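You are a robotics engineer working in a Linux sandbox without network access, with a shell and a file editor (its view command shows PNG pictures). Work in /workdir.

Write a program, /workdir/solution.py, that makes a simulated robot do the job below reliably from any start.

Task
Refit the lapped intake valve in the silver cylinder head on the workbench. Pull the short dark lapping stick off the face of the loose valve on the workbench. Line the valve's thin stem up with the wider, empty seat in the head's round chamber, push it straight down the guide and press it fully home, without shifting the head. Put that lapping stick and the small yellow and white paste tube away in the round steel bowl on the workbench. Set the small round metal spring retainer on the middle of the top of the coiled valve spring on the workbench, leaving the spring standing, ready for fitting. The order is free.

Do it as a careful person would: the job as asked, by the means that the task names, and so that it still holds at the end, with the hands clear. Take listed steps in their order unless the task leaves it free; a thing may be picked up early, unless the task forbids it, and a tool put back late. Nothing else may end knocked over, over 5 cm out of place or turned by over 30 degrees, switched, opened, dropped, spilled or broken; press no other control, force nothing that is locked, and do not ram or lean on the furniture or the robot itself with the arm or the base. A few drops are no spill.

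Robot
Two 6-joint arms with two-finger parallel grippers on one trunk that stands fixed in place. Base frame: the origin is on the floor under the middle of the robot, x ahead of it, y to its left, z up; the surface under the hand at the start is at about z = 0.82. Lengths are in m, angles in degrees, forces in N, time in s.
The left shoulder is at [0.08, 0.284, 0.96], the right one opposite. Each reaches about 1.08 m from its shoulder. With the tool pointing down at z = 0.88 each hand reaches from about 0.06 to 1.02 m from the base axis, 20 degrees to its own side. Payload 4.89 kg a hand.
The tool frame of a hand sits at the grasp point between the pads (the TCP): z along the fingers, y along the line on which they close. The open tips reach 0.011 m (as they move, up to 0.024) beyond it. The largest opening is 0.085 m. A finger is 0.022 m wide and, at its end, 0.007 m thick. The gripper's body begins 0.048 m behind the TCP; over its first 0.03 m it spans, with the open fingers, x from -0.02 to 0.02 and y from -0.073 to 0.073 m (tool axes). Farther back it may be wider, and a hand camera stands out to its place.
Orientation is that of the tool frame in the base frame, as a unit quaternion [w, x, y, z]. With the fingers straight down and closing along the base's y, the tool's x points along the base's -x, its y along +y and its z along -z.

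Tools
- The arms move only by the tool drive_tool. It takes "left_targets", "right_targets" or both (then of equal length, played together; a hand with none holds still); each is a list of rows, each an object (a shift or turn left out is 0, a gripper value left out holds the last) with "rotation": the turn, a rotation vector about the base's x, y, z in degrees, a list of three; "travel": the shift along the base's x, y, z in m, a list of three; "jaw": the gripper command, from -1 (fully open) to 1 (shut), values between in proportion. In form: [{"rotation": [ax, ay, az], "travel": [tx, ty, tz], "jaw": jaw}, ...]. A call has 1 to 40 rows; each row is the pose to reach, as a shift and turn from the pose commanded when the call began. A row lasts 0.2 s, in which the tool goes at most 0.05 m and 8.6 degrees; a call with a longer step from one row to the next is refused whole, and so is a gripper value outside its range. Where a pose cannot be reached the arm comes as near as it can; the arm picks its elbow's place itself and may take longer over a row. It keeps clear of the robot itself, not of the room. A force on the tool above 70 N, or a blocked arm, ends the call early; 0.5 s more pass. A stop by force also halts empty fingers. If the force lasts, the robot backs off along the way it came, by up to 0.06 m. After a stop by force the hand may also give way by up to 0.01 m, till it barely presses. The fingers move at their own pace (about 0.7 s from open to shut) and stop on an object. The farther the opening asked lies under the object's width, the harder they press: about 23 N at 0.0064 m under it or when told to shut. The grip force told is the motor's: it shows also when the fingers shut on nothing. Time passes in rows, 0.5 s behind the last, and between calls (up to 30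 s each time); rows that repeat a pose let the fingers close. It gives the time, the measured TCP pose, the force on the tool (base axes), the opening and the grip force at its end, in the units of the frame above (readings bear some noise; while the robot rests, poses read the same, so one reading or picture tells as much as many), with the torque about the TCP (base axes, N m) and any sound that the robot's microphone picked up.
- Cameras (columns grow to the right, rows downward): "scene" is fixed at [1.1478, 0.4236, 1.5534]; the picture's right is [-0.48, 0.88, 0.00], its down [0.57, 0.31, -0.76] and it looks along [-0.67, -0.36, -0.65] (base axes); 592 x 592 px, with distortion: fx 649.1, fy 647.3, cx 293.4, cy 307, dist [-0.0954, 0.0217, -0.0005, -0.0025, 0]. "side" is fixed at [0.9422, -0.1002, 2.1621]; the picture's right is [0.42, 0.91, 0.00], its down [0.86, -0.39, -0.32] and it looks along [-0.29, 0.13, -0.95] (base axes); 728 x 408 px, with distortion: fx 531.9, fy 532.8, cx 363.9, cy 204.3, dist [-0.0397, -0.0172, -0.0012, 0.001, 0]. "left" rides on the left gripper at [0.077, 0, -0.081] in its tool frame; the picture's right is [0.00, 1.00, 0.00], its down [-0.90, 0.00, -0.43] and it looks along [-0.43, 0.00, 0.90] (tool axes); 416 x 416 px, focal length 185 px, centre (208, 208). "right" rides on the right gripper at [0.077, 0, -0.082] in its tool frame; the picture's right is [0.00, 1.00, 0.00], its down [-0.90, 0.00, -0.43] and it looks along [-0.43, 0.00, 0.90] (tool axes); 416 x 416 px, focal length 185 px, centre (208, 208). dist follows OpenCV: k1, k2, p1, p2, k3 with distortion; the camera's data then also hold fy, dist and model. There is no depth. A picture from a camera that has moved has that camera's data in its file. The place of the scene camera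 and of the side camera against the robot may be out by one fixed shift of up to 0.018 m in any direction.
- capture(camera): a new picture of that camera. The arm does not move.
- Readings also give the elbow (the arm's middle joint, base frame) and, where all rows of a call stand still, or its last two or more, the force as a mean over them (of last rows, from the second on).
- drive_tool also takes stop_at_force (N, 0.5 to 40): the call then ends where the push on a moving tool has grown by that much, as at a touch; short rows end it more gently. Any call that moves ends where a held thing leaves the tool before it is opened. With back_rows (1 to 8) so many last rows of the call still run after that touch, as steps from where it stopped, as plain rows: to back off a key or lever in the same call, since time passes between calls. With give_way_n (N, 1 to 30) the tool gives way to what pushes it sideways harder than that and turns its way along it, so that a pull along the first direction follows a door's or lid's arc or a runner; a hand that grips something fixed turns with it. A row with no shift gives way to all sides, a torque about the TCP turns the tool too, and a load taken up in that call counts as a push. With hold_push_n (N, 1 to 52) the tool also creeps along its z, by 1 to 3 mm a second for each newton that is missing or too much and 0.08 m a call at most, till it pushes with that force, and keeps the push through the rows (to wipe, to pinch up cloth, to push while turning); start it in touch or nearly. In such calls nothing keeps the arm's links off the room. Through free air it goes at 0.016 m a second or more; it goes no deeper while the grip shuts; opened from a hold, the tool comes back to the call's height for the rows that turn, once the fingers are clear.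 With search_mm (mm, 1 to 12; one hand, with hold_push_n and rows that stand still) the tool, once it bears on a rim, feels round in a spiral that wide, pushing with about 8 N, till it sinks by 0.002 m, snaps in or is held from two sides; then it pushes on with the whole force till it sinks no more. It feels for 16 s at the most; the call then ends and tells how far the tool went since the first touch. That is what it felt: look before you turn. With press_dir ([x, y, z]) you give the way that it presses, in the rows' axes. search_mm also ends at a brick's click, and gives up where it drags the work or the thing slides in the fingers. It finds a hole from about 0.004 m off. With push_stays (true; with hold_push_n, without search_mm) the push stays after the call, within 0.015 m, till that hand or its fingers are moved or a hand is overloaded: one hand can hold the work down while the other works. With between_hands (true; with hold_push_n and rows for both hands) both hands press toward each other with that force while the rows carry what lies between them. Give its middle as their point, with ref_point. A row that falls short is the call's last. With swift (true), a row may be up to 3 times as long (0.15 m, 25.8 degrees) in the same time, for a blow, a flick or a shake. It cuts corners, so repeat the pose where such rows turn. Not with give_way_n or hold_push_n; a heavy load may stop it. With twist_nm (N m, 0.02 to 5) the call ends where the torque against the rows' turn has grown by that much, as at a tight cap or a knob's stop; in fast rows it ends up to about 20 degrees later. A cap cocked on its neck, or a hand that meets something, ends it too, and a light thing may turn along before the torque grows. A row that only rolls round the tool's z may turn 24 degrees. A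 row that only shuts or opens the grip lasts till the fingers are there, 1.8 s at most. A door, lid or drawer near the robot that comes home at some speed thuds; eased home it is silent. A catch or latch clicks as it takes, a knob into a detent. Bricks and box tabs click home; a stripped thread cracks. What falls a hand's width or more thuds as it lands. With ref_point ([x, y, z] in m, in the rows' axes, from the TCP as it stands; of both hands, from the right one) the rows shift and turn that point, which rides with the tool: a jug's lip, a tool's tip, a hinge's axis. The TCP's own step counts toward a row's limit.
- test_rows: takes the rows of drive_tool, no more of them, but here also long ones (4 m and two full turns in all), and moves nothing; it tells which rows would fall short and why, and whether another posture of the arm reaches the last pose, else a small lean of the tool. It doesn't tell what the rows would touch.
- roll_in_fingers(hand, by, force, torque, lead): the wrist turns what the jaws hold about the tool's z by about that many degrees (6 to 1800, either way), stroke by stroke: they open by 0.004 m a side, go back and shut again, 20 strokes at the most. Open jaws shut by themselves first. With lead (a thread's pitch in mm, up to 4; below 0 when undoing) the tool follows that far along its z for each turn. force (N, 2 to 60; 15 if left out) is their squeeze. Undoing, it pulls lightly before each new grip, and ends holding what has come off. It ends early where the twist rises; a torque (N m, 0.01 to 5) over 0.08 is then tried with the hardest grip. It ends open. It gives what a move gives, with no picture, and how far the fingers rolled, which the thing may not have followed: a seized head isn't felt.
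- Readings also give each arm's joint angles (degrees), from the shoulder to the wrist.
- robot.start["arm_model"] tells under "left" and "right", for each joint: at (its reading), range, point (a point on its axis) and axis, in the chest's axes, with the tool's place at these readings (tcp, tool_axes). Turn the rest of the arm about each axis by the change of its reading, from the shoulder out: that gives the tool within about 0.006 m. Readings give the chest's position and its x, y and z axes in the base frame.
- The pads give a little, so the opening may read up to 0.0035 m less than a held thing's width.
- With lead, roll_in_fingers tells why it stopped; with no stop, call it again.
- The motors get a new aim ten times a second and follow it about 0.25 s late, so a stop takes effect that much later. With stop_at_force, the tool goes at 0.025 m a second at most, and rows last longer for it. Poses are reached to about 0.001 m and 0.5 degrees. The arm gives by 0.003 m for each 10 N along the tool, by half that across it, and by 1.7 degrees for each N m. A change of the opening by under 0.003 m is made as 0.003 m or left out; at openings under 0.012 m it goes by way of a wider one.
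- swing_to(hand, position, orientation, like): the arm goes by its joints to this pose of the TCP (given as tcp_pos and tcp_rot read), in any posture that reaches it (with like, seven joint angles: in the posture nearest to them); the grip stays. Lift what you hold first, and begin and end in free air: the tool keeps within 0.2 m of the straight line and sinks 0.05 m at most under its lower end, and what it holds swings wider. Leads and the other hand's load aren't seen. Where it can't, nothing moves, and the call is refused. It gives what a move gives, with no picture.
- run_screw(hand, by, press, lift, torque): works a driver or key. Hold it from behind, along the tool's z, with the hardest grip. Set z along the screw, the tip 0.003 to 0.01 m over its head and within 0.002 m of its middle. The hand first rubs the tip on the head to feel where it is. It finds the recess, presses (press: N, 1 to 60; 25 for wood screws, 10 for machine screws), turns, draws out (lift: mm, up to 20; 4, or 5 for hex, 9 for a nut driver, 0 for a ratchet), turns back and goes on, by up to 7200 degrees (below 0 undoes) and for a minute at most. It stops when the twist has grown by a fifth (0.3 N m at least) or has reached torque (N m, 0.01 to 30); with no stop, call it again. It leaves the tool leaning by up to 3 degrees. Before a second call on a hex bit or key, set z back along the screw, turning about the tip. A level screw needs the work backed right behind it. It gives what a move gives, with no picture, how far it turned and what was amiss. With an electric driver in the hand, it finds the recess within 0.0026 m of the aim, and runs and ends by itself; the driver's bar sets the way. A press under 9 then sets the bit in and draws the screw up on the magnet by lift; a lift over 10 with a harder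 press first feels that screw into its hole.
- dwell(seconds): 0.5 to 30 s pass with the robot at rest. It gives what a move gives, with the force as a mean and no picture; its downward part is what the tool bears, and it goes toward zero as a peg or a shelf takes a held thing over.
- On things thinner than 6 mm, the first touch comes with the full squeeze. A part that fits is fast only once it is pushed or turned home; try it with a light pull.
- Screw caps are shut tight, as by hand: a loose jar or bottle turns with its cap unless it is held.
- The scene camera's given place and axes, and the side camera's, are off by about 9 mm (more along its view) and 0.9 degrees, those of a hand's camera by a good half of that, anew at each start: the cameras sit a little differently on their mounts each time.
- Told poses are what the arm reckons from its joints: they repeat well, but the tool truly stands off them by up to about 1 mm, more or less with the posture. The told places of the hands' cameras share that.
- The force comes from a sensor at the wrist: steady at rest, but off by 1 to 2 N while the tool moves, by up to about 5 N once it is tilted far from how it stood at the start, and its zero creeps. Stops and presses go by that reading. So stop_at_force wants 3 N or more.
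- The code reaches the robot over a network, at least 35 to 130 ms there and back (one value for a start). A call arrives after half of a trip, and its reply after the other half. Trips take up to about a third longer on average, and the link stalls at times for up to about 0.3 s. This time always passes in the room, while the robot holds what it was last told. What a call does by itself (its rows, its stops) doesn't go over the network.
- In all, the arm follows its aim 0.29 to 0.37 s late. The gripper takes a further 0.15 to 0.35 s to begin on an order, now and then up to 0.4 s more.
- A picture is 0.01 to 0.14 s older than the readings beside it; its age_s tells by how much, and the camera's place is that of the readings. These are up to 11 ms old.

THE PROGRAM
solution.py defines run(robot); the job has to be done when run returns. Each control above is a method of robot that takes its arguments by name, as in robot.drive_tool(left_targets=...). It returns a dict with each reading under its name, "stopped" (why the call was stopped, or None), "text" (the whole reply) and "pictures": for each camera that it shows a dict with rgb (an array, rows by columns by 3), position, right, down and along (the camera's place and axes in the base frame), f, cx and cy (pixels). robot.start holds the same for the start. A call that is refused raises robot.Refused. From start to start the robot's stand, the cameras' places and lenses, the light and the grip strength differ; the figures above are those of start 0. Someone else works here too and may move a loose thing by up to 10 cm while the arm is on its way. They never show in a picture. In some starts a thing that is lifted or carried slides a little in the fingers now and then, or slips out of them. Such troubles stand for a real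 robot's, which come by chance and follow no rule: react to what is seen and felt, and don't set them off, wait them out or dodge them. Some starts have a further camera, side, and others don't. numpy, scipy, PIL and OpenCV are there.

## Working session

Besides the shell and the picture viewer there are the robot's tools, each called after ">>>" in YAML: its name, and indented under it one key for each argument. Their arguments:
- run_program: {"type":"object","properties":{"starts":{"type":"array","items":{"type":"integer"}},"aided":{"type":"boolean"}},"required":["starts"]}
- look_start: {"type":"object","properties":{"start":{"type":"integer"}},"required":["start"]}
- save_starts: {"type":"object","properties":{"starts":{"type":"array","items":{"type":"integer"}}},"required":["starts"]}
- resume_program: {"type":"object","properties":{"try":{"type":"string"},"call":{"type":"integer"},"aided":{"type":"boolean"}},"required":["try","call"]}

Start 0 reads:
t: 0.0
left_tcp_pos: [0.5272, 0.3539, 1.197]
left_tcp_rot: [0.001, 0.0, 1.0, 0.0]
left_wrist_force: [0.0, 0.0, 0.0]
left_ft_torque: [0.0, 0.0, 0.0]
left_width: 0.0853
left_grasp_force: 0.1
left_joint angles: [-8.5, -4.9, 0.0, 86.7, 82.0, 90.0, -8.5]
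left_elbow: [0.0248, 0.4079, 1.383]
right_tcp_pos: [0.5354, -0.1654, 1.1576]
right_tcp_rot: [0.0, 0.0, 1.0, 0.0]
right_wrist_force: [0.0, 0.0, 0.0]
right_ft_torque: [0.0, 0.0, 0.0]
right_width: 0.0853
right_grasp_force: 0.0
right_joint angles: [13.8, 4.1, 0.0, 83.6, 87.7, 90.0, 13.8]
right_elbow: [0.0879, -0.4061, 1.3838]
chest position: [0.0, -0.0001, 0.9601]
chest axes: [[1.0, 0.0, 0.0], [0.0, 1.0, 0.0], [0.0, 0.0, 1.0]]
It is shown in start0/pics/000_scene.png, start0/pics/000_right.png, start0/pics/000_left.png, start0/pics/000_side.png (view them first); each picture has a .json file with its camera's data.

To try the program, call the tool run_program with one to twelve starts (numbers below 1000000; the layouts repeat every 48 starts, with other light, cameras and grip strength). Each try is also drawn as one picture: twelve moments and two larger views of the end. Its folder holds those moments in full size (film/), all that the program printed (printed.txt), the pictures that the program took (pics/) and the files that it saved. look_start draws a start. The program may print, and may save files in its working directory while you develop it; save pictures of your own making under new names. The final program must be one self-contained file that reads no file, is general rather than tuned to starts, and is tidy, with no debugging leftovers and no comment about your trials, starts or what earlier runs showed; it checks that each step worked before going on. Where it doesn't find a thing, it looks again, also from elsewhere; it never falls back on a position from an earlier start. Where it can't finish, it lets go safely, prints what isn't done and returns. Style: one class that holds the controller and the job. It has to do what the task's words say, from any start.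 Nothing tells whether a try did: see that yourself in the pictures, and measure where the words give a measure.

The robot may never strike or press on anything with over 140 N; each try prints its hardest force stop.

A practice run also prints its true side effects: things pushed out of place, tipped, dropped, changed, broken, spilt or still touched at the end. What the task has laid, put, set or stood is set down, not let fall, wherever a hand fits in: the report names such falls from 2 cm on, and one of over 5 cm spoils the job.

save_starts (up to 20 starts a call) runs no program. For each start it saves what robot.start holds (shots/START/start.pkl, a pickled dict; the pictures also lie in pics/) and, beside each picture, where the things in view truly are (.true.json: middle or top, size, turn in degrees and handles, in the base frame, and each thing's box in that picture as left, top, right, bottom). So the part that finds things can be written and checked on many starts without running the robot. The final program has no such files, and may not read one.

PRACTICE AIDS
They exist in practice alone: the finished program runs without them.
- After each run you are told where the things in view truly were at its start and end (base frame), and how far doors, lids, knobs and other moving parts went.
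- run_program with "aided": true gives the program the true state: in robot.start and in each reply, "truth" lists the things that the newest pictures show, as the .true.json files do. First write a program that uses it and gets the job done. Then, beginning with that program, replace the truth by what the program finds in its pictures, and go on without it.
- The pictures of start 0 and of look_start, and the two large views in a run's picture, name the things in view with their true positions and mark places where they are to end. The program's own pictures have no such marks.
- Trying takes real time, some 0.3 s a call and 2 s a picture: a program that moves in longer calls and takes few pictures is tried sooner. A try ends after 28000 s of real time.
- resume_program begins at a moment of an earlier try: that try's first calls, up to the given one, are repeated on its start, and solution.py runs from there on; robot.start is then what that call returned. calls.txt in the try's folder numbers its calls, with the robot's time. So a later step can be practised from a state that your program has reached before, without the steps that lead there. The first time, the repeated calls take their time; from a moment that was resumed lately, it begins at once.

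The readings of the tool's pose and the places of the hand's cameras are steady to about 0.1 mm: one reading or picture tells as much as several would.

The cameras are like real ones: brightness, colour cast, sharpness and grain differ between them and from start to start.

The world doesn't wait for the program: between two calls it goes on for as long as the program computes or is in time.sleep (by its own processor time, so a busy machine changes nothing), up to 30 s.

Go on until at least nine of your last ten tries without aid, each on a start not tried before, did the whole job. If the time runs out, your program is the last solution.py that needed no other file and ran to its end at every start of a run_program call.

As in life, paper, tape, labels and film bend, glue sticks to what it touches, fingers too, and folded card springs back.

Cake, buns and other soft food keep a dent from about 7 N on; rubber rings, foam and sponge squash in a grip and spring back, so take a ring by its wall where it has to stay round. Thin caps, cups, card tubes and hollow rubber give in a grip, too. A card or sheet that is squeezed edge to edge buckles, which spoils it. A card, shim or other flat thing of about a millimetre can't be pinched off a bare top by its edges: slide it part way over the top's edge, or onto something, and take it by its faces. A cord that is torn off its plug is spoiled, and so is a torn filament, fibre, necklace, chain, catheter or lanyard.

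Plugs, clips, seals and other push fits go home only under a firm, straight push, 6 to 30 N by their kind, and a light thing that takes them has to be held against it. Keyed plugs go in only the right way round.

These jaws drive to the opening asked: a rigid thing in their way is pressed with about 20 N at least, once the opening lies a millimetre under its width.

```bash
cd /workdir; ls -laR . | head -50; cat start0/pics/*.json; nproc; python3 -V; pip list 2>/dev/null | head -50
```

```text
.:
total 16
drwxr-xr-x  4 agent agent 4096 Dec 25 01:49 .
drwxr-xr-x 22 root  root  4096 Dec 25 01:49 ..
drwxr-xr-x  2 agent agent 4096 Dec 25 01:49 pics
drwxr-xr-x  3 agent agent 4096 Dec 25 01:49 start0

./pics:
total 8
drwxr-xr-x 2 agent agent 4096 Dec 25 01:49 .
drwxr-xr-x 4 agent agent 4096 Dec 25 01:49 ..

./start0:
total 12
drwxr-xr-x 3 agent agent 4096 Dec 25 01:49 .
drwxr-xr-x 4 agent agent 4096 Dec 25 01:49 ..
drwxr-xr-x 2 agent agent 4096 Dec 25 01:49 pics

./start0/pics:
total 1416
drwxr-xr-x 2 agent agent   4096 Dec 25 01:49 .
drwxr-xr-x 3 agent agent   4096 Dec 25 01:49 ..
-rw-r--r-- 1 agent agent    195 Jan  1  1970 000_left.json
-rw-r--r-- 1 agent agent 232268 Jan  1  1970 000_left.png
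-rw-r--r-- 1 agent agent    198 Jan  1  1970 000_right.json
-rw-r--r-- 1 agent agent 234868 Jan  1  1970 000_right.png
-rw-r--r-- 1 agent agent    278 Jan  1  1970 000_scene.json
-rw-r--r-- 1 agent agent 484585 Jan  1  1970 000_scene.png
-rw-r--r-- 1 agent agent    277 Jan  1  1970 000_side.json
-rw-r--r-- 1 agent agent 465518 Jan  1  1970 000_side.png
{"position": [0.45, 0.3539, 1.2783], "right": [0.0007, 1.0, -0.0008], "down": [0.9025, -0.0002, 0.4307], "along": [0.4307, -0.0011, -0.9025], "f": 185.1, "cx": 208.0, "cy": 208.0, "age_s": 0.044}{"position": [0.4586, -0.1655, 1.2381], "right": [0.0007, 1.0, -0.0002], "down": [0.9031, -0.0005, 0.4293], "along": [0.4293, -0.0005, -0.9031], "f": 185.1, "cx": 208.0, "cy": 208.0, "age_s": 0.044}{"position": [1.1478, 0.4236, 1.5534], "right": [-0.4779, 0.8784, 0.0], "down": [0.5687, 0.3095, -0.7621], "along": [-0.6694, -0.3642, -0.6475], "f": 649.1, "cx": 293.4, "cy": 307.0, "fy": 647.3, "dist": [-0.0954, 0.0217, -0.0005, -0.0025, 0], "model": "radial", "age_s": 0.045}{"position": [0.9422, -0.1002, 2.1621], "right": [0.4162, 0.9093, 0.0], "down": [0.8603, -0.3938, -0.3239], "along": [-0.2945, 0.1348, -0.9461], "f": 531.9, "cx": 363.9, "cy": 204.3, "fy": 532.8, "dist": [-0.0397, -0.0172, -0.0012, 0.001, 0], "model": "radial", "age_s": 0.048}2
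Python 3.13.15
```

View /workdir/start0/pics/000_scene.png

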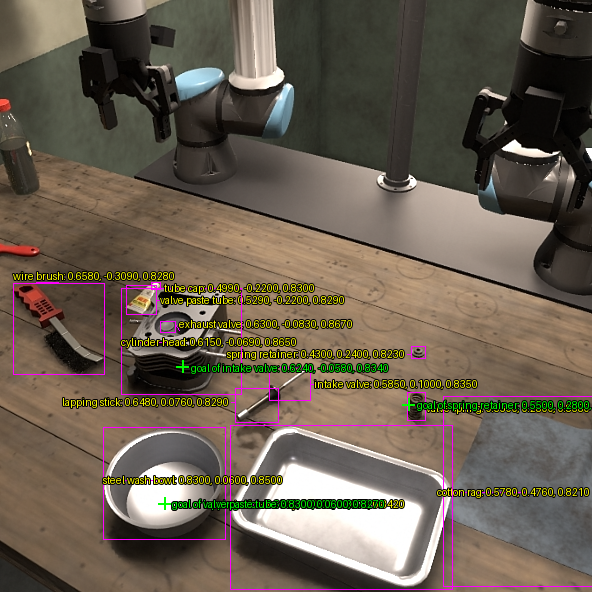

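View /workdir/start0/pics/000_right.png

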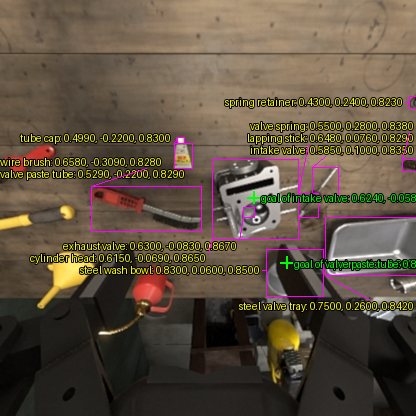

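View /workdir/start0/pics/000_left.png

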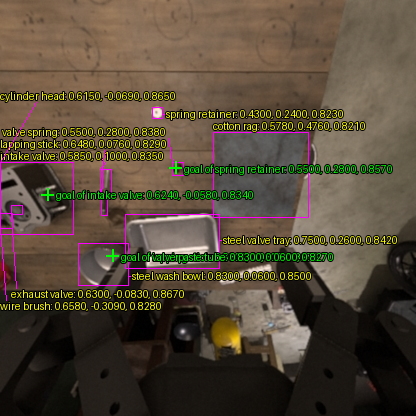

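View /workdir/start0/pics/000_side.png

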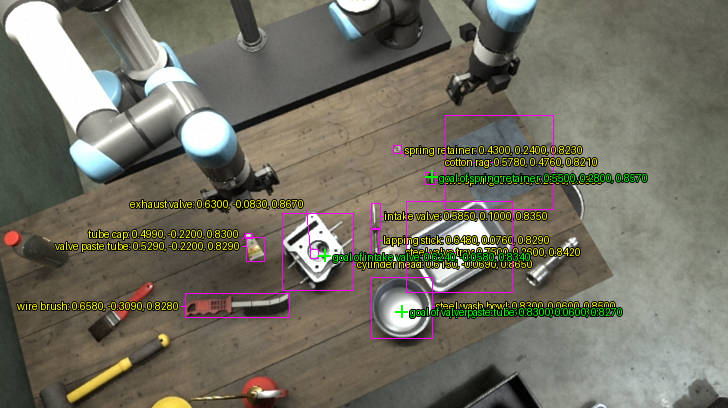

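>>> save_starts:
  starts: [0,1,2,3,4,5,6,7,8,9,10,11,12,13,14,15,16,17,18,19]

```text
shots/0: start.pkl, pics/000_scene.true.json, pics/000_right.true.json, pics/000_left.true.json, pics/000_side.true.json
shots/1: start.pkl, pics/000_scene.true.json, pics/000_right.true.json, pics/000_left.true.json, pics/000_side.true.json
shots/2: start.pkl, pics/000_scene.true.json, pics/000_right.true.json, pics/000_left.true.json, pics/000_side.true.json
shots/3: start.pkl, pics/000_scene.true.json, pics/000_right.true.json, pics/000_left.true.json, pics/000_side.true.json
shots/4: start.pkl, pics/000_scene.true.json, pics/000_right.true.json, pics/000_left.true.json, pics/000_side.true.json
shots/5: start.pkl, pics/000_scene.true.json, pics/000_right.true.json, pics/000_left.true.json, pics/000_side.true.json
shots/6: start.pkl, pics/000_scene.true.json, pics/000_right.true.json, pics/000_left.true.json, pics/000_side.true.json
shots/7: start.pkl, pics/000_scene.true.json, pics/000_right.true.json, pics/000_left.true.json, pics/000_side.true.json
shots/8: start.pkl, pics/000_scene.true.json, pics/000_right.true.json, pics/000_left.true.json, pics/000_side.true.json
shots/9: start.pkl, pics/000_scene.true.json, pics/000_right.true.json, pics/000_left.true.json, pics/000_side.true.json
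shots/10: start.pkl, pics/000_scene.true.json, pics/000_right.true.json, pics/000_left.true.json, pics/000_side.true.json
shots/11: start.pkl, pics/000_scene.true.json, pics/000_right.true.json, pics/000_left.true.json, pics/000_side.true.json
shots/12: start.pkl, pics/000_scene.true.json, pics/000_right.true.json, pics/000_left.true.json, pics/000_side.true.json
shots/13: start.pkl, pics/000_scene.true.json, pics/000_right.true.json, pics/000_left.true.json, pics/000_side.true.json
shots/14: start.pkl, pics/000_scene.true.json, pics/000_right.true.json, pics/000_left.true.json, pics/000_side.true.json
shots/15: start.pkl, pics/000_scene.true.json, pics/000_right.true.json, pics/000_left.true.json, pics/000_side.true.json
shots/16: start.pkl, pics/000_scene.true.json, pics/000_right.true.json, pics/000_left.true.json, pics/000_side.true.json
shots/17: start.pkl, pics/000_scene.true.json, pics/000_right.true.json, pics/000_left.true.json, pics/000_side.true.json
shots/18: start.pkl, pics/000_scene.true.json, pics/000_right.true.json, pics/000_left.true.json, pics/000_side.true.json
shots/19: start.pkl, pics/000_scene.true.json, pics/000_right.true.json, pics/000_left.true.json, pics/000_side.true.json
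```

```bash
cd /workdir; ls shots/0 shots/0/pics; cat shots/0/pics/000_scene.true.json; echo; python3 -c "
import pickle
d=pickle.load(open('shots/0/start.pkl','rb'))
for k,v in d.items():
    if k=='pictures':
        for c,p in v.items(): print(c,{a:(b.shape if a=='rgb' else b) for a,b in p.items()})
    else: print(k,':',v)
"; python3 -c "
import numpy, scipy, cv2, PIL; print(numpy.__version__, scipy.__version__, cv2.__version__, PIL.__version__)"; python3 -c "import torch" ; python3 -c "import sklearn"; python3 -c "import matplotlib"; which gcc g++ cc; free -g
```

```text
shots/0:
pics
start.pkl

shots/0/pics:
000_left.json
000_left.png
000_left.true.json
000_right.json
000_right.png
000_right.true.json
000_scene.json
000_scene.png
000_scene.true.json
000_side.json
000_side.png
000_side.true.json
{"time_s": 0.0, "things": [{"name": "intake valve", "centre": [0.585, 0.1, 0.835], "size": [0.025, 0.025, 0.068], "yaw": -136.0, "tilt": 95, "foot_top_z": [0.818, 0.853], "box": [269, 367, 310, 400]}, {"name": "intake valve guide", "top": [0.624, -0.058, 0.834], "size": [0.006, 0.006], "yaw": 15.0}, {"name": "lapping stick", "centre": [0.648, 0.076, 0.829], "size": [0.018, 0.018, 0.066], "yaw": -136.0, "tilt": 95, "foot_top_z": [0.816, 0.843], "box": [235, 388, 278, 422]}, {"name": "steel wash bowl", "centre": [0.83, 0.06, 0.85], "size": [0.146, 0.142, 0.06], "yaw": -90.0, "tilt": 0, "foot_top_z": [0.82, 0.88], "box": [103, 427, 225, 539]}, {"name": "valve paste tube", "centre": [0.529, -0.22, 0.829], "size": [0.019, 0.039, 0.062], "yaw": 10.0, "tilt": 87, "foot_top_z": [0.818, 0.84], "box": [126, 285, 156, 314]}, {"name": "spring retainer", "centre": [0.43, 0.24, 0.823], "size": [0.019, 0.019, 0.007], "yaw": -90.0, "tilt": 0, "foot_top_z": [0.82, 0.827], "box": [411, 346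, 425, 358]}, {"name": "valve spring", "centre": [0.55, 0.28, 0.838], "size": [0.022, 0.022, 0.036], "yaw": -90.0, "tilt": 0, "foot_top_z": [0.82, 0.856], "box": [407, 392, 425, 420]}, {"name": "exhaust valve", "centre": [0.63, -0.083, 0.867], "size": [0.021, 0.021, 0.068], "yaw": 15.0, "tilt": 0, "foot_top_z": [0.833, 0.901], "box": [160, 321, 175, 332]}, {"name": "cylinder head", "centre": [0.615, -0.069, 0.865], "size": [0.152, 0.175, 0.09], "yaw": 15.0, "tilt": 0, "foot_top_z": [0.82, 0.91], "box": [121, 288, 241, 394]}, {"name": "tube cap", "centre": [0.499, -0.22, 0.83], "size": [0.015, 0.014, 0.009], "yaw": 10.0, "tilt": 87, "foot_top_z": [0.822, 0.838], "box": [151, 282, 160, 289]}, {"name": "wire brush", "centre": [0.658, -0.309, 0.828], "size": [0.259, 0.052, 0.017], "yaw": -110.0, "tilt": 0, "foot_top_z": [0.82, 0.837], "box": [13, 283, 104, 374]}, {"name": "cotton rag", "centre": [0.578, 0.476, 0.821], "corners": [[0.689, 0.368, 0.821], [0.685, 0.588, 0.822], [0.47, 0.583, 0.822], [0.471, 0.367, 0.822]], "top_z": 0.831, "own_corners": [[0.47, 0.583, 0.822], [0.471, 0.367, 0.822], [0.689, 0.368, 0.821], [0.685, 0.588, 0.822]], "lies_open": 0.98, "box": [443, 396, 609, 586]}, {"name": "steel valve tray", "centre": [0.75, 0.26, 0.842], "size": [0.24, 0.16, 0.045], "yaw": -84.0, "tilt": 0, "foot_top_z": [0.82, 0.865], "box": [230, 425, 452, 589]}]}
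stopped : None
text : t: 0.0
left_tcp_pos: [0.5272, 0.3539, 1.197]
left_tcp_rot: [0.001, 0.0, 1.0, 0.0]
left_wrist_force: [0.0, 0.0, 0.0]
left_ft_torque: [0.0, 0.0, 0.0]
left_width: 0.0853
left_grasp_force: 0.1
left_joint angles: [-8.5, -4.9, 0.0, 86.7, 82.0, 90.0, -8.5]
left_elbow: [0.0248, 0.4079, 1.383]
right_tcp_pos: [0.5354, -0.1654, 1.1576]
right_tcp_rot: [0.0, 0.0, 1.0, 0.0]
right_wrist_force: [0.0, 0.0, 0.0]
right_ft_torque: [0.0, 0.0, 0.0]
right_width: 0.0853
right_grasp_force: 0.0
right_joint angles: [13.8, 4.1, 0.0, 83.6, 87.7, 90.0, 13.8]
right_elbow: [0.0879, -0.4061, 1.3838]
chest position: [0.0, -0.0001, 0.9601]
chest axes: [[1.0, 0.0, 0.0], [0.0, 1.0, 0.0], [0.0, 0.0, 1.0]]
t : 0.0
left_tcp_pos : [0.5272, 0.3539, 1.197]
left_tcp_rot : [0.001, 0.0, 1.0, 0.0]
left_wrist_force : [0.0, 0.0, 0.0]
left_ft_torque : [0.0, 0.0, 0.0]
left_width : 0.0853
left_grasp_force : 0.1
left_joint angles : [-8.5, -4.9, 0.0, 86.7, 82.0, 90.0, -8.5]
left_elbow : [0.0248, 0.4079, 1.383]
right_tcp_pos : [0.5354, -0.1654, 1.1576]
right_tcp_rot : [0.0, 0.0, 1.0, 0.0]
right_wrist_force : [0.0, 0.0, 0.0]
right_ft_torque : [0.0, 0.0, 0.0]
right_width : 0.0853
right_grasp_force : 0.0
right_joint angles : [13.8, 4.1, 0.0, 83.6, 87.7, 90.0, 13.8]
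right_elbow : [0.0879, -0.4061, 1.3838]
chest position : [0.0, -0.0001, 0.9601]
chest axes : [[1.0, 0.0, 0.0], [0.0, 1.0, 0.0], [0.0, 0.0, 1.0]]
scene {'position': array([1.1478, 0.4236, 1.5534]), 'right': array([-0.4779,  0.8784,  0.    ]), 'down': array([ 0.5687,  0.3095, -0.7621]), 'along': array([-0.6694, -0.3642, -0.6475]), 'f': 649.1, 'cx': 293.4, 'cy': 307.0, 'fy': 647.3, 'dist': array([-0.0954,  0.0217, -0.0005, -0.0025,  0.    ]), 'model': 'radial', 'age_s': 0.045, 'rgb': (592, 592, 3)}
right {'position': array([ 0.4586, -0.1655,  1.2381]), 'right': array([ 7.e-04,  1.e+00, -2.e-04]), 'down': array([ 9.031e-01, -5.000e-04,  4.293e-01]), 'along': array([ 4.293e-01, -5.000e-04, -9.031e-01]), 'f': 185.1, 'cx': 208.0, 'cy': 208.0, 'age_s': 0.044, 'rgb': (416, 416, 3)}
left {'position': array([0.45  , 0.3539, 1.2783]), 'right': array([ 7.e-04,  1.e+00, -8.e-04]), 'down': array([ 9.025e-01, -2.000e-04,  4.307e-01]), 'along': array([ 0.4307, -0.0011, -0.9025]), 'f': 185.1, 'cx': 208.0, 'cy': 208.0, 'age_s': 0.044, 'rgb': (416, 416, 3)}
side {'position': array([ 0.9422, -0.1002,  2.1621]), 'right': array([0.4162, 0.9093, 0.    ]), 'down': array([ 0.8603, -0.3938, -0.3239]), 'along': array([-0.2945,  0.1348, -0.9461]), 'f': 531.9, 'cx': 363.9, 'cy': 204.3, 'fy': 532.8, 'dist': array([-0.0397, -0.0172, -0.0012,  0.001 ,  0.    ]), 'model': 'radial', 'age_s': 0.048, 'rgb': (408, 728, 3)}
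arm_model : {'left': {'at': [-8.47, -4.86, 0.0, 86.73, 81.96, 89.99, -8.48], 'range': [[-170.0, 170.0], [-95.0, 112.0], [0.0, 0.0], [2.0, 164.0], [-66.0, 273.0], [-170.0, 170.0], [-175.0, 175.0]], 'point': [[0.06, 0.42, 0.0], [0.0803, 0.2835, 0.0], [0.0803, 0.2835, 0.0], [0.0254, 0.4078, 0.4235], [0.4093, 0.4649, 0.4789], [0.428, 0.3393, 0.4789], [0.527, 0.354, 0.379]], 'axis': [[0.0, 0.0, -1.0], [-0.1472, 0.9891, 0.0], [0.0, 0.0, 0.0], [-0.1472, 0.9891, 0.0], [0.1472, -0.9891, 0.0], [0.9891, 0.1472, 0.0014], [-0.0014, -0.0001, 1.0]], 'slides': [False, False, False, False, False, False, False], 'tcp': [0.5272, 0.354, 0.237], 'tool_axes': [[-1.0, 0.0003, -0.0014], [0.0003, 1.0, 0.0001], [0.0014, 0.0001, -1.0]]}, 'right': {'at': [13.77, 4.15, 0.0, 83.56, 87.71, 89.98, 13.8], 'range': [[-170.0, 170.0], [-95.0, 112.0], [0.0, 0.0], [2.0, 164.0], [-66.0, 273.0], [-170.0, 170.0], [-175.0, 175.0]], 'point': [[0.06, -0.42, 0.0], [0.0272, -0.286, 0.0], [0.0272, -0.286, 0.0], [0.0882, -0.4059, 0.4239], [0.4686, -0.3127, 0.4396], [0.4384, -0.1893, 0.4396], [0.5355, -0.1655, 0.3396]], 'axis': [[0.0, 0.0, 1.0], [-0.238, 0.9713, 0.0], [0.0, 0.0, 0.0], [-0.238, 0.9713, 0.0], [0.238, -0.9713, 0.0], [-0.9713, -0.238, 0.0], [-0.0001, 0.0004, -1.0]], 'slides': [False, False, False, False, False, False, False], 'tcp': [0.5355, -0.1654, 0.1975], 'tool_axes': [[-1.0, 0.0005, 0.0001], [0.0005, 1.0, 0.0004], [-0.0001, 0.0004, -1.0]]}}
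2.3.5 1.16.1 4.12.0 12.3.0
               total        used        free      shared  buff/cache   available
Mem:               3           0           3           0           0           3
Swap:              0           0           0Traceback (most recent call last):
  File "<string>", line 1, in <module>
    import torch
ModuleNotFoundError: No module named 'torch'
Traceback (most recent call last):
  File "<string>", line 1, in <module>
    import sklearn
ModuleNotFoundError: No module named 'sklearn'
Traceback (most recent call last):
  File "<string>", line 1, in <module>
    import matplotlib
ModuleNotFoundError: No module named 'matplotlib'
which: no gcc in (/usr/local/sbin:/usr/local/bin:/usr/sbin:/usr/bin:/sbin:/bin)
which: no g++ in (/usr/local/sbin:/usr/local/bin:/usr/sbin:/usr/bin:/sbin:/bin)
which: no cc in (/usr/local/sbin:/usr/local/bin:/usr/sbin:/usr/bin:/sbin:/bin)
```

>>> save_starts:
  starts: [20,21,22,23,24,25,26,27,28,29,30,31,32,33,34,35,36,37,38,39]

```text
shots/20: start.pkl, pics/000_scene.true.json, pics/000_right.true.json, pics/000_left.true.json, pics/000_side.true.json
shots/21: start.pkl, pics/000_scene.true.json, pics/000_right.true.json, pics/000_left.true.json, pics/000_side.true.json
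shots/22: start.pkl, pics/000_scene.true.json, pics/000_right.true.json, pics/000_left.true.json, pics/000_side.true.json
shots/23: start.pkl, pics/000_scene.true.json, pics/000_right.true.json, pics/000_left.true.json, pics/000_side.true.json
shots/24: start.pkl, pics/000_scene.true.json, pics/000_right.true.json, pics/000_left.true.json, pics/000_side.true.json
shots/25: start.pkl, pics/000_scene.true.json, pics/000_right.true.json, pics/000_left.true.json, pics/000_side.true.json
shots/26: start.pkl, pics/000_scene.true.json, pics/000_right.true.json, pics/000_left.true.json, pics/000_side.true.json
shots/27: start.pkl, pics/000_scene.true.json, pics/000_right.true.json, pics/000_left.true.json, pics/000_side.true.json
shots/28: start.pkl, pics/000_scene.true.json, pics/000_right.true.json, pics/000_left.true.json, pics/000_side.true.json
shots/29: start.pkl, pics/000_scene.true.json, pics/000_right.true.json, pics/000_left.true.json, pics/000_side.true.json
shots/30: start.pkl, pics/000_scene.true.json, pics/000_right.true.json, pics/000_left.true.json, pics/000_side.true.json
shots/31: start.pkl, pics/000_scene.true.json, pics/000_right.true.json, pics/000_left.true.json, pics/000_side.true.json
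shots/32: start.pkl, pics/000_scene.true.json, pics/000_right.true.json, pics/000_left.true.json, pics/000_side.true.json
shots/33: start.pkl, pics/000_scene.true.json, pics/000_right.true.json, pics/000_left.true.json, pics/000_side.true.json
shots/34: start.pkl, pics/000_scene.true.json, pics/000_right.true.json, pics/000_left.true.json, pics/000_side.true.json
shots/35: start.pkl, pics/000_scene.true.json, pics/000_right.true.json, pics/000_left.true.json, pics/000_side.true.json
shots/36: start.pkl, pics/000_scene.true.json, pics/000_right.true.json, pics/000_left.true.json, pics/000_side.true.json
shots/37: start.pkl, pics/000_scene.true.json, pics/000_right.true.json, pics/000_left.true.json, pics/000_side.true.json
shots/38: start.pkl, pics/000_scene.true.json, pics/000_right.true.json, pics/000_left.true.json, pics/000_side.true.json
shots/39: start.pkl, pics/000_scene.true.json, pics/000_right.true.json, pics/000_left.true.json, pics/000_side.true.json
```

```bash
cd /workdir; cat > summ.py <<'E'
import json,glob,pickle,sys,os
for s in sorted(int(x) for x in os.listdir('shots')):
    T={}
    for f in glob.glob(f'shots/{s}/pics/*.true.json'):
        for t in json.load(open(f))['things']: T[t['name']]=t
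    d=pickle.load(open(f'shots/{s}/start.pkl','rb'))
    print('==',s,list(d['pictures']),d['left_tcp_pos'],d['right_tcp_pos'],d['pictures']['scene']['position'],d['pictures']['scene']['rgb'].shape,d['pictures']['left']['rgb'].shape,d['pictures']['left']['f'])
    for n,t in T.items():
        if n in('tube cap',): continue
        print('   ',n,t.get('centre',t.get('top')),t.get('size'),t.get('yaw'),t.get('tilt'),t.get('foot_top_z'))
E
python3 summ.py | head -220
```

```text
== 0 ['scene', 'right', 'left', 'side'] [0.5272, 0.3539, 1.197] [0.5354, -0.1654, 1.1576] [1.1478 0.4236 1.5534] (592, 592, 3) (416, 416, 3) 185.1
    intake valve [0.585, 0.1, 0.835] [0.025, 0.025, 0.068] -136.0 95 [0.818, 0.853]
    intake valve guide [0.624, -0.058, 0.834] [0.006, 0.006] 15.0 None None
    lapping stick [0.648, 0.076, 0.829] [0.018, 0.018, 0.066] -136.0 95 [0.816, 0.843]
    steel wash bowl [0.83, 0.06, 0.85] [0.146, 0.142, 0.06] -90.0 0 [0.82, 0.88]
    valve paste tube [0.529, -0.22, 0.829] [0.019, 0.039, 0.062] 10.0 87 [0.818, 0.84]
    spring retainer [0.43, 0.24, 0.823] [0.019, 0.019, 0.007] -90.0 0 [0.82, 0.827]
    valve spring [0.55, 0.28, 0.838] [0.022, 0.022, 0.036] -90.0 0 [0.82, 0.856]
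    exhaust valve [0.63, -0.083, 0.867] [0.021, 0.021, 0.068] 15.0 0 [0.833, 0.901]
    cylinder head [0.615, -0.069, 0.865] [0.152, 0.175, 0.09] 15.0 0 [0.82, 0.91]
    wire brush [0.658, -0.309, 0.828] [0.259, 0.052, 0.017] -110.0 0 [0.82, 0.837]
    cotton rag [0.578, 0.476, 0.821] None None None None
    steel valve tray [0.75, 0.26, 0.842] [0.24, 0.16, 0.045] -84.0 0 [0.82, 0.865]
== 1 ['scene', 'right', 'left', 'side'] [0.5714, 0.1665, 1.152] [0.486, -0.2796, 1.1922] [1.2694 0.1569 1.416 ] (592, 592, 3) (416, 416, 3) 185.1
    intake valve [0.585, 0.0, 0.835] [0.025, 0.025, 0.068] -136.0 95 [0.818, 0.853]
    intake valve guide [0.624, -0.158, 0.834] [0.006, 0.006] 15.0 None None
    lapping stick [0.648, -0.024, 0.829] [0.018, 0.018, 0.066] -136.0 95 [0.816, 0.843]
    steel wash bowl [0.83, -0.04, 0.85] [0.146, 0.142, 0.06] -90.0 0 [0.82, 0.88]
    valve paste tube [0.529, -0.32, 0.829] [0.019, 0.039, 0.062] 10.0 87 [0.818, 0.84]
    spring retainer [0.43, 0.14, 0.823] [0.019, 0.019, 0.007] -90.0 0 [0.82, 0.827]
    valve spring [0.55, 0.18, 0.838] [0.022, 0.022, 0.036] -90.0 0 [0.82, 0.856]
    exhaust valve [0.63, -0.183, 0.867] [0.021, 0.021, 0.068] 15.0 0 [0.833, 0.901]
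    cylinder head [0.615, -0.169, 0.865] [0.152, 0.175, 0.09] 15.0 0 [0.82, 0.91]
    steel valve tray [0.75, 0.16, 0.842] [0.24, 0.16, 0.045] -84.0 0 [0.82, 0.865]
    cotton rag [0.578, 0.376, 0.821] None None None None
    wire brush [0.658, -0.409, 0.828] [0.259, 0.052, 0.017] -110.0 0 [0.82, 0.837]
== 2 ['scene', 'right', 'left', 'side'] [0.5176, 0.2154, 1.0951] [0.5099, -0.2333, 1.1412] [1.2631 0.0994 1.4801] (592, 592, 3) (416, 416, 3) 185.1
    intake valve [0.585, 0.05, 0.835] [0.025, 0.025, 0.068] -136.0 95 [0.818, 0.853]
    intake valve guide [0.624, -0.108, 0.834] [0.006, 0.006] 15.0 None None
    lapping stick [0.648, 0.026, 0.829] [0.018, 0.018, 0.066] -136.0 95 [0.816, 0.843]
    steel wash bowl [0.83, 0.01, 0.85] [0.146, 0.142, 0.06] -90.0 0 [0.82, 0.88]
    valve paste tube [0.529, -0.27, 0.829] [0.019, 0.039, 0.062] 10.0 87 [0.818, 0.84]
    spring retainer [0.43, 0.19, 0.823] [0.019, 0.019, 0.007] -90.0 0 [0.82, 0.827]
    valve spring [0.55, 0.23, 0.838] [0.022, 0.022, 0.036] -90.0 0 [0.82, 0.856]
    exhaust valve [0.63, -0.133, 0.867] [0.021, 0.021, 0.068] 15.0 0 [0.833, 0.901]
    cylinder head [0.615, -0.119, 0.865] [0.152, 0.175, 0.09] 15.0 0 [0.82, 0.91]
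    steel valve tray [0.75, 0.21, 0.842] [0.24, 0.16, 0.045] -84.0 0 [0.82, 0.865]
    cotton rag [0.578, 0.426, 0.821] None None None None
    wire brush [0.658, -0.359, 0.828] [0.259, 0.052, 0.017] -110.0 0 [0.82, 0.837]
== 3 ['scene', 'right', 'left', 'side'] [0.4729, 0.301, 1.1822] [0.4557, -0.1315, 1.1893] [ 0.959  -0.5672  1.4833] (592, 592, 3) (416, 416, 3) 185.1
    intake valve [0.585, 0.1, 0.835] [0.025, 0.025, 0.068] -136.0 95 [0.818, 0.853]
    intake valve guide [0.624, -0.058, 0.834] [0.006, 0.006] 15.0 None None
    lapping stick [0.648, 0.076, 0.829] [0.018, 0.018, 0.066] -136.0 95 [0.816, 0.843]
    steel wash bowl [0.83, 0.06, 0.85] [0.146, 0.142, 0.06] -90.0 0 [0.82, 0.88]
    valve paste tube [0.529, -0.22, 0.829] [0.019, 0.039, 0.062] 10.0 87 [0.818, 0.84]
    spring retainer [0.43, 0.24, 0.823] [0.019, 0.019, 0.007] -90.0 0 [0.82, 0.827]
    valve spring [0.55, 0.28, 0.838] [0.022, 0.022, 0.036] -90.0 0 [0.82, 0.856]
    exhaust valve [0.63, -0.083, 0.867] [0.021, 0.021, 0.068] 15.0 0 [0.833, 0.901]
    cylinder head [0.615, -0.069, 0.865] [0.152, 0.175, 0.09] 15.0 0 [0.82, 0.91]
    cotton rag [0.578, 0.476, 0.821] None None None None
    steel valve tray [0.75, 0.26, 0.842] [0.24, 0.16, 0.045] -84.0 0 [0.82, 0.865]
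== 4 ['scene', 'right', 'left', 'side'] [0.5343, 0.1695, 1.1632] [0.5061, -0.241, 1.1141] [1.1024 0.6188 1.8104] (592, 592, 3) (416, 416, 3) 185.1
    intake valve [0.585, 0.0, 0.835] [0.025, 0.025, 0.068] -136.0 95 [0.818, 0.853]
    lapping stick [0.648, -0.024, 0.829] [0.018, 0.018, 0.066] -136.0 95 [0.816, 0.843]
    steel wash bowl [0.83, -0.04, 0.85] [0.146, 0.142, 0.06] -90.0 0 [0.82, 0.88]
    valve paste tube [0.529, -0.32, 0.829] [0.019, 0.039, 0.062] 10.0 87 [0.818, 0.84]
    spring retainer [0.43, 0.14, 0.823] [0.019, 0.019, 0.007] -90.0 0 [0.82, 0.827]
    valve spring [0.55, 0.18, 0.838] [0.022, 0.022, 0.036] -90.0 0 [0.82, 0.856]
    exhaust valve [0.63, -0.183, 0.867] [0.021, 0.021, 0.068] 15.0 0 [0.833, 0.901]
    cylinder head [0.615, -0.169, 0.865] [0.152, 0.175, 0.09] 15.0 0 [0.82, 0.91]
    wire brush [0.658, -0.409, 0.828] [0.259, 0.052, 0.017] -110.0 0 [0.82, 0.837]
    steel valve tray [0.75, 0.16, 0.842] [0.24, 0.16, 0.045] -84.0 0 [0.82, 0.865]
    cotton rag [0.578, 0.376, 0.821] None None None None
== 5 ['scene', 'right', 'left', 'side'] [0.5003, 0.2531, 1.1684] [0.5366, -0.1614, 1.1807] [ 1.0362 -0.3583  1.6295] (592, 592, 3) (416, 416, 3) 185.1
    intake valve [0.585, 0.05, 0.835] [0.025, 0.025, 0.068] -136.0 95 [0.818, 0.853]
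    intake valve guide [0.624, -0.108, 0.834] [0.006, 0.006] 15.0 None None
    lapping stick [0.648, 0.026, 0.829] [0.018, 0.018, 0.066] -136.0 95 [0.816, 0.843]
    steel wash bowl [0.83, 0.01, 0.85] [0.146, 0.142, 0.06] -90.0 0 [0.82, 0.88]
    valve paste tube [0.529, -0.27, 0.829] [0.019, 0.039, 0.062] 10.0 87 [0.818, 0.84]
    spring retainer [0.43, 0.19, 0.823] [0.019, 0.019, 0.007] -90.0 0 [0.82, 0.827]
    valve spring [0.55, 0.23, 0.838] [0.022, 0.022, 0.036] -90.0 0 [0.82, 0.856]
    exhaust valve [0.63, -0.133, 0.867] [0.021, 0.021, 0.068] 15.0 0 [0.833, 0.901]
    cylinder head [0.615, -0.119, 0.865] [0.152, 0.175, 0.09] 15.0 0 [0.82, 0.91]
    cotton rag [0.578, 0.426, 0.821] None None None None
    steel valve tray [0.75, 0.21, 0.842] [0.24, 0.16, 0.045] -84.0 0 [0.82, 0.865]
    wire brush [0.658, -0.359, 0.828] [0.259, 0.052, 0.017] -110.0 0 [0.82, 0.837]
== 6 ['scene', 'right', 'left', 'side'] [0.6, 0.2983, 1.0919] [0.5449, -0.1312, 1.1037] [1.0324 0.4927 1.5555] (592, 592, 3) (416, 416, 3) 185.1
    intake valve [0.585, 0.1, 0.835] [0.025, 0.025, 0.068] -136.0 95 [0.818, 0.853]
    intake valve guide [0.624, -0.058, 0.834] [0.006, 0.006] 15.0 None None
    lapping stick [0.648, 0.076, 0.829] [0.018, 0.018, 0.066] -136.0 95 [0.816, 0.843]
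    steel wash bowl [0.83, 0.06, 0.85] [0.146, 0.142, 0.06] -90.0 0 [0.82, 0.88]
    valve paste tube [0.529, -0.22, 0.829] [0.019, 0.039, 0.062] 10.0 87 [0.818, 0.84]
    spring retainer [0.43, 0.24, 0.823] [0.019, 0.019, 0.007] -90.0 0 [0.82, 0.827]
    valve spring [0.55, 0.28, 0.838] [0.022, 0.022, 0.036] -90.0 0 [0.82, 0.856]
    exhaust valve [0.63, -0.083, 0.867] [0.021, 0.021, 0.068] 15.0 0 [0.833, 0.901]
    cylinder head [0.615, -0.069, 0.865] [0.152, 0.175, 0.09] 15.0 0 [0.82, 0.91]
    steel valve tray [0.75, 0.26, 0.842] [0.24, 0.16, 0.045] -84.0 0 [0.82, 0.865]
    cotton rag [0.578, 0.476, 0.821] None None None None
    wire brush [0.658, -0.309, 0.828] [0.259, 0.052, 0.017] -110.0 0 [0.82, 0.837]
    torch [0.88, 0.47, 0.842] [0.167, 0.044, 0.044] -75.0 0 [0.82, 0.864]
== 7 ['scene', 'right', 'left', 'side'] [0.5055, 0.2404, 1.163] [0.4974, -0.2578, 1.1092] [1.2427 0.0177 1.5236] (592, 592, 3) (416, 416, 3) 185.1
    intake valve [0.585, 0.0, 0.835] [0.025, 0.025, 0.068] -136.0 95 [0.818, 0.853]
    intake valve guide [0.624, -0.158, 0.834] [0.006, 0.006] 15.0 None None
    lapping stick [0.648, -0.024, 0.829] [0.018, 0.018, 0.066] -136.0 95 [0.816, 0.843]
    steel wash bowl [0.83, -0.04, 0.85] [0.146, 0.142, 0.06] -90.0 0 [0.82, 0.88]
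    valve paste tube [0.529, -0.32, 0.829] [0.019, 0.039, 0.062] 10.0 87 [0.818, 0.84]
    spring retainer [0.43, 0.14, 0.823] [0.019, 0.019, 0.007] -90.0 0 [0.82, 0.827]
    valve spring [0.55, 0.18, 0.838] [0.022, 0.022, 0.036] -90.0 0 [0.82, 0.856]
    exhaust valve [0.63, -0.183, 0.867] [0.021, 0.021, 0.068] 15.0 0 [0.833, 0.901]
    cylinder head [0.615, -0.169, 0.865] [0.152, 0.175, 0.09] 15.0 0 [0.82, 0.91]
    wire brush [0.658, -0.409, 0.828] [0.259, 0.052, 0.017] -110.0 0 [0.82, 0.837]
    cotton rag [0.578, 0.376, 0.821] None None None None
    steel valve tray [0.75, 0.16, 0.842] [0.24, 0.16, 0.045] -84.0 0 [0.82, 0.865]
== 8 ['scene', 'right', 'left', 'side'] [0.5729, 0.2909, 1.1734] [0.5193, -0.2105, 1.1232] [0.8221 0.605  1.5564] (592, 592, 3) (416, 416, 3) 185.1
    intake valve [0.585, 0.05, 0.835] [0.025, 0.025, 0.068] -136.0 95 [0.818, 0.853]
    intake valve guide [0.624, -0.108, 0.834] [0.006, 0.006] 15.0 None None
    lapping stick [0.648, 0.026, 0.829] [0.018, 0.018, 0.066] -136.0 95 [0.816, 0.843]
    steel wash bowl [0.83, 0.01, 0.85] [0.146, 0.142, 0.06] -90.0 0 [0.82, 0.88]
    valve paste tube [0.529, -0.27, 0.829] [0.019, 0.039, 0.062] 10.0 87 [0.818, 0.84]
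    spring retainer [0.43, 0.19, 0.823] [0.019, 0.019, 0.007] -90.0 0 [0.82, 0.827]
    valve spring [0.55, 0.23, 0.838] [0.022, 0.022, 0.036] -90.0 0 [0.82, 0.856]
    exhaust valve [0.63, -0.133, 0.867] [0.021, 0.021, 0.068] 15.0 0 [0.833, 0.901]
    cylinder head [0.615, -0.119, 0.865] [0.152, 0.175, 0.09] 15.0 0 [0.82, 0.91]
    wire brush [0.658, -0.359, 0.828] [0.259, 0.052, 0.017] -110.0 0 [0.82, 0.837]
    cotton rag [0.578, 0.426, 0.821] None None None None
    steel valve tray [0.75, 0.21, 0.842] [0.24, 0.16, 0.045] -84.0 0 [0.82, 0.865]
== 9 ['scene', 'right', 'left', 'side'] [0.5876, 0.3332, 1.1349] [0.4617, -0.109, 1.1912] [1.059  0.4996 1.5601] (592, 592, 3) (416, 416, 3) 185.1
    intake valve [0.585, 0.1, 0.835] [0.025, 0.025, 0.068] -136.0 95 [0.818, 0.853]
    intake valve guide [0.624, -0.058, 0.834] [0.006, 0.006] 15.0 None None
    lapping stick [0.648, 0.076, 0.829] [0.018, 0.018, 0.066] -136.0 95 [0.816, 0.843]
    steel wash bowl [0.83, 0.06, 0.85] [0.146, 0.142, 0.06] -90.0 0 [0.82, 0.88]
    valve paste tube [0.529, -0.22, 0.829] [0.019, 0.039, 0.062] 10.0 87 [0.818, 0.84]
    spring retainer [0.43, 0.24, 0.823] [0.019, 0.019, 0.007] -90.0 0 [0.82, 0.827]
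    valve spring [0.55, 0.28, 0.838] [0.022, 0.022, 0.036] -90.0 0 [0.82, 0.856]
    cotton rag [0.578, 0.476, 0.821] None None None None
    steel valve tray [0.75, 0.26, 0.842] [0.24, 0.16, 0.045] -84.0 0 [0.82, 0.865]
    exhaust valve [0.63, -0.083, 0.867] [0.021, 0.021, 0.068] 15.0 0 [0.833, 0.901]
    cylinder head [0.615, -0.069, 0.865] [0.152, 0.175, 0.09] 15.0 0 [0.82, 0.91]
    torch [0.88, 0.47, 0.842] [0.167, 0.044, 0.044] -75.0 0 [0.82, 0.864]
== 10 ['scene', 'right', 'left', 'side'] [0.51, 0.2331, 1.1828] [0.4996, -0.2545, 1.1624] [ 0.9177 -0.5367  1.6025] (592, 592, 3) (416, 416, 3) 185.1
    intake valve [0.585, 0.0, 0.835] [0.025, 0.025, 0.068] -136.0 95 [0.818, 0.853]
    intake valve guide [0.624, -0.158, 0.834] [0.006, 0.006] 15.0 None None
    lapping stick [0.648, -0.024, 0.829] [0.018, 0.018, 0.066] -136.0 95 [0.816, 0.843]
    steel wash bowl [0.83, -0.04, 0.85] [0.146, 0.142, 0.06] -90.0 0 [0.82, 0.88]
    valve paste tube [0.529, -0.32, 0.829] [0.019, 0.039, 0.062] 10.0 87 [0.818, 0.84]
    spring retainer [0.43, 0.14, 0.823] [0.019, 0.019, 0.007] -90.0 0 [0.82, 0.827]
    valve spring [0.55, 0.18, 0.838] [0.022, 0.022, 0.036] -90.0 0 [0.82, 0.856]
    exhaust valve [0.63, -0.183, 0.867] [0.021, 0.021, 0.068] 15.0 0 [0.833, 0.901]
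    cylinder head [0.615, -0.169, 0.865] [0.152, 0.175, 0.09] 15.0 0 [0.82, 0.91]
    cotton rag [0.578, 0.376, 0.821] None None None None
    wire brush [0.658, -0.409, 0.828] [0.259, 0.052, 0.017] -110.0 0 [0.82, 0.837]
    steel valve tray [0.75, 0.16, 0.842] [0.24, 0.16, 0.045] -84.0 0 [0.82, 0.865]
== 11 ['scene', 'right', 'left', 'side'] [0.5225, 0.2031, 1.1839] [0.5218, -0.2051, 1.1845] [0.1796 0.5723 1.4173] (592, 592, 3) (416, 416, 3) 185.1
    intake valve [0.585, 0.05, 0.835] [0.025, 0.025, 0.068] -136.0 95 [0.818, 0.853]
    lapping stick [0.648, 0.026, 0.829] [0.018, 0.018, 0.066] -136.0 95 [0.816, 0.843]
    steel wash bowl [0.83, 0.01, 0.85] [0.146, 0.142, 0.06] -90.0 0 [0.82, 0.88]
    valve paste tube [0.529, -0.27, 0.829] [0.019, 0.039, 0.062] 10.0 87 [0.818, 0.84]
    spring retainer [0.43, 0.19, 0.823] [0.019, 0.019, 0.007] -90.0 0 [0.82, 0.827]
    valve spring [0.55, 0.23, 0.838] [0.022, 0.022, 0.036] -90.0 0 [0.82, 0.856]
    exhaust valve [0.63, -0.133, 0.867] [0.021, 0.021, 0.068] 15.0 0 [0.833, 0.901]
    cylinder head [0.615, -0.119, 0.865] [0.152, 0.175, 0.09] 15.0 0 [0.82, 0.91]
    steel valve tray [0.75, 0.21, 0.842] [0.24, 0.16, 0.045] -84.0 0 [0.82, 0.865]
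    wire brush [0.658, -0.359, 0.828] [0.259, 0.052, 0.017] -110.0 0 [0.82, 0.837]
    cotton rag [0.578, 0.426, 0.821] None None None None
== 12 ['scene', 'right', 'left', 'side'] [0.6241, 0.3367, 1.1323] [0.5322, -0.1763, 1.1479] [0.976  0.5588 1.5765] (592, 592, 3) (416, 416, 3) 185.1
    intake valve [0.585, 0.1, 0.835] [0.025, 0.025, 0.068] -136.0 95 [0.818, 0.853]
    intake valve guide [0.624, -0.058, 0.834] [0.006, 0.006] 15.0 None None
    lapping stick [0.648, 0.076, 0.829] [0.018, 0.018, 0.066] -136.0 95 [0.816, 0.843]
    steel wash bowl [0.83, 0.06, 0.85] [0.146, 0.142, 0.06] -90.0 0 [0.82, 0.88]
    valve paste tube [0.529, -0.22, 0.829] [0.019, 0.039, 0.062] 10.0 87 [0.818, 0.84]
    spring retainer [0.43, 0.24, 0.823] [0.019, 0.019, 0.007] -90.0 0 [0.82, 0.827]
    valve spring [0.55, 0.28, 0.838] [0.022, 0.022, 0.036] -90.0 0 [0.82, 0.856]
    exhaust valve [0.63, -0.083, 0.867] [0.021, 0.021, 0.068] 15.0 0 [0.833, 0.901]
    cylinder head [0.615, -0.069, 0.865] [0.152, 0.175, 0.09] 15.0 0 [0.82, 0.91]
    steel valve tray [0.75, 0.26, 0.842] [0.24, 0.16, 0.045] -84.0 0 [0.82, 0.865]
    cotton rag [0.578, 0.476, 0.821] None None None None
    wire brush [0.658, -0.309, 0.828] [0.259, 0.052, 0.017] -110.0 0 [0.82, 0.837]
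    torch [0.88, 0.47, 0.842] [0.167, 0.044, 0.044] -75.0 0 [0.82, 0.864]
== 13 ['scene', 'right', 'left', 'side'] [0.5654, 0.1997, 1.108] [0.4949, -0.263, 1.1428] [ 1.0679 -0.1138  1.6801] (592, 592, 3) (416, 416, 3) 185.1
    intake valve [0.585, 0.0, 0.835] [0.025, 0.025, 0.068] -136.0 95 [0.818, 0.853]
    intake valve guide [0.624, -0.158, 0.834] [0.006, 0.006] 15.0 None None
    lapping stick [0.648, -0.024, 0.829] [0.018, 0.018, 0.066] -136.0 95 [0.816, 0.843]
    steel wash bowl [0.83, -0.04, 0.85] [0.146, 0.142, 0.06] -90.0 0 [0.82, 0.88]
    valve paste tube [0.529, -0.32, 0.829] [0.019, 0.039, 0.062] 10.0 87 [0.818, 0.84]
    spring retainer [0.43, 0.14, 0.823] [0.019, 0.019, 0.007] -90.0 0 [0.82, 0.827]
    valve spring [0.55, 0.18, 0.838] [0.022, 0.022, 0.036] -90.0 0 [0.82, 0.856]
    exhaust valve [0.63, -0.183, 0.867] [0.021, 0.021, 0.068] 15.0 0 [0.833, 0.901]
    cylinder head [0.615, -0.169, 0.865] [0.152, 0.175, 0.09] 15.0 0 [0.82, 0.91]
    steel valve tray [0.75, 0.16, 0.842] [0.24, 0.16, 0.045] -84.0 0 [0.82, 0.865]
    cotton rag [0.578, 0.376, 0.821] None None None None
    wire brush [0.658, -0.409, 0.828] [0.259, 0.052, 0.017] -110.0 0 [0.82, 0.837]
    torch [0.88, 0.37, 0.842] [0.167, 0.044, 0.044] -75.0 0 [0.82, 0.864]
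== 14 ['scene', 'right', 'left', 'side'] [0.5121, 0.2277, 1.1261] [0.5181, -0.2124, 1.1294] [ 1.2203 -0.1453  1.5378] (592, 592, 3) (416, 416, 3) 185.1
    intake valve [0.585, 0.05, 0.835] [0.025, 0.025, 0.068] -136.0 95 [0.818, 0.853]
    intake valve guide [0.624, -0.108, 0.834] [0.006, 0.006] 15.0 None None
    lapping stick [0.648, 0.026, 0.829] [0.018, 0.018, 0.066] -136.0 95 [0.816, 0.843]
    steel wash bowl [0.83, 0.01, 0.85] [0.146, 0.142, 0.06] -90.0 0 [0.82, 0.88]
    valve paste tube [0.529, -0.27, 0.829] [0.019, 0.039, 0.062] 10.0 87 [0.818, 0.84]
    spring retainer [0.43, 0.19, 0.823] [0.019, 0.019, 0.007] -90.0 0 [0.82, 0.827]
    valve spring [0.55, 0.23, 0.838] [0.022, 0.022, 0.036] -90.0 0 [0.82, 0.856]
    exhaust valve [0.63, -0.133, 0.867] [0.021, 0.021, 0.068] 15.0 0 [0.833, 0.901]
    cylinder head [0.615, -0.119, 0.865] [0.152, 0.175, 0.09] 15.0 0 [0.82, 0.91]
    wire brush [0.658, -0.359, 0.828] [0.259, 0.052, 0.017] -110.0 0 [0.82, 0.837]
    cotton rag [0.578, 0.426, 0.821] None None None None
    steel valve tray [0.75, 0.21, 0.842] [0.24, 0.16, 0.045] -84.0 0 [0.82, 0.865]
== 15 ['scene', 'right', 'left', 'side'] [0.6329, 0.4197, 1.1372] [0.5401, -0.1496, 1.1558] [ 1.079  -0.1915  1.6953] (592, 592, 3) (416, 416, 3) 185.1
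    intake valve [0.585, 0.1, 0.835] [0.025, 0.025, 0.068] -136.0 95 [0.818, 0.853]
    lapping stick [0.648, 0.076, 0.829] [0.018, 0.018, 0.066] -136.0 95 [0.816, 0.843]
    steel wash bowl [0.83, 0.06, 0.85] [0.146, 0.142, 0.06] -90.0 0 [0.82, 0.88]
    valve paste tube [0.529, -0.22, 0.829] [0.019, 0.039, 0.062] 10.0 87 [0.818, 0.84]
    spring retainer [0.43, 0.24, 0.823] [0.019, 0.019, 0.007] -90.0 0 [0.82, 0.827]
    valve spring [0.55, 0.28, 0.838] [0.022, 0.022, 0.036] -90.0 0 [0.82, 0.856]
    exhaust valve [0.63, -0.083, 0.867] [0.021, 0.021, 0.068] 15.0 0 [0.833, 0.901]
    cylinder head [0.615, -0.069, 0.865] [0.152, 0.175, 0.09] 15.0 0 [0.82, 0.91]
    cotton rag [0.578, 0.476, 0.821] None None None None
    steel valve tray [0.75, 0.26, 0.842] [0.24, 0.16, 0.045] -84.0 0 [0.82, 0.865]
    wire brush [0.658, -0.309, 0.828] [0.259, 0.052, 0.017] -110.0 0 [0.82, 0.837]
    torch [0.88, 0.47, 0.842] [0.167, 0.044, 0.044] -75.0 0 [0.82, 0.864]
== 16 ['scene', 'right', 'left', 'side'] [0.5397, 0.1531, 1.1597] [0.5714, -0.2247, 1.1644] [0.7657 0.5101 1.5676] (592, 592, 3) (416, 416, 3) 185.1
    intake valve [0.585, 0.0, 0.835] [0.025, 0.025, 0.068] -136.0 95 [0.818, 0.853]
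    lapping stick [0.648, -0.024, 0.829] [0.018, 0.018, 0.066] -136.0 95 [0.816, 0.843]
    steel wash bowl [0.83, -0.04, 0.85] [0.146, 0.142, 0.06] -90.0 0 [0.82, 0.88]
    valve paste tube [0.529, -0.32, 0.829] [0.019, 0.039, 0.062] 10.0 87 [0.818, 0.84]
    spring retainer [0.43, 0.14, 0.823] [0.019, 0.019, 0.007] -90.0 0 [0.82, 0.827]
    valve spring [0.55, 0.18, 0.838] [0.022, 0.022, 0.036] -90.0 0 [0.82, 0.856]
    exhaust valve [0.63, -0.183, 0.867] [0.021, 0.021, 0.068] 15.0 0 [0.833, 0.901]
    cylinder head [0.615, -0.169, 0.865] [0.152, 0.175, 0.09] 15.0 0 [0.82, 0.91]
    steel valve tray [0.75, 0.16, 0.842] [0.24, 0.16, 0.045] -84.0 0 [0.82, 0.865]
    wire brush [0.658, -0.409, 0.828] [0.259, 0.052, 0.017] -110.0 0 [0.82, 0.837]
    cotton rag [0.578, 0.376, 0.821] None None None NoneTraceback (most recent call last):
  File "/workdir/summ.py", line 10, in <module>
    print('   ',n,t.get('centre',t.get('top')),t.get('size'),t.get('yaw'),t.get('tilt'),t.get('foot_top_z'))
    ~~~~~^^^^^^^^^^^^^^^^^^^^^^^^^^^^^^^^^^^^^^^^^^^^^^^^^^^^^^^^^^^^^^^^^^^^^^^^^^^^^^^^^^^^^^^^^^^^^^^^^^^
BrokenPipeError: [Errno 32] Broken pipe
```

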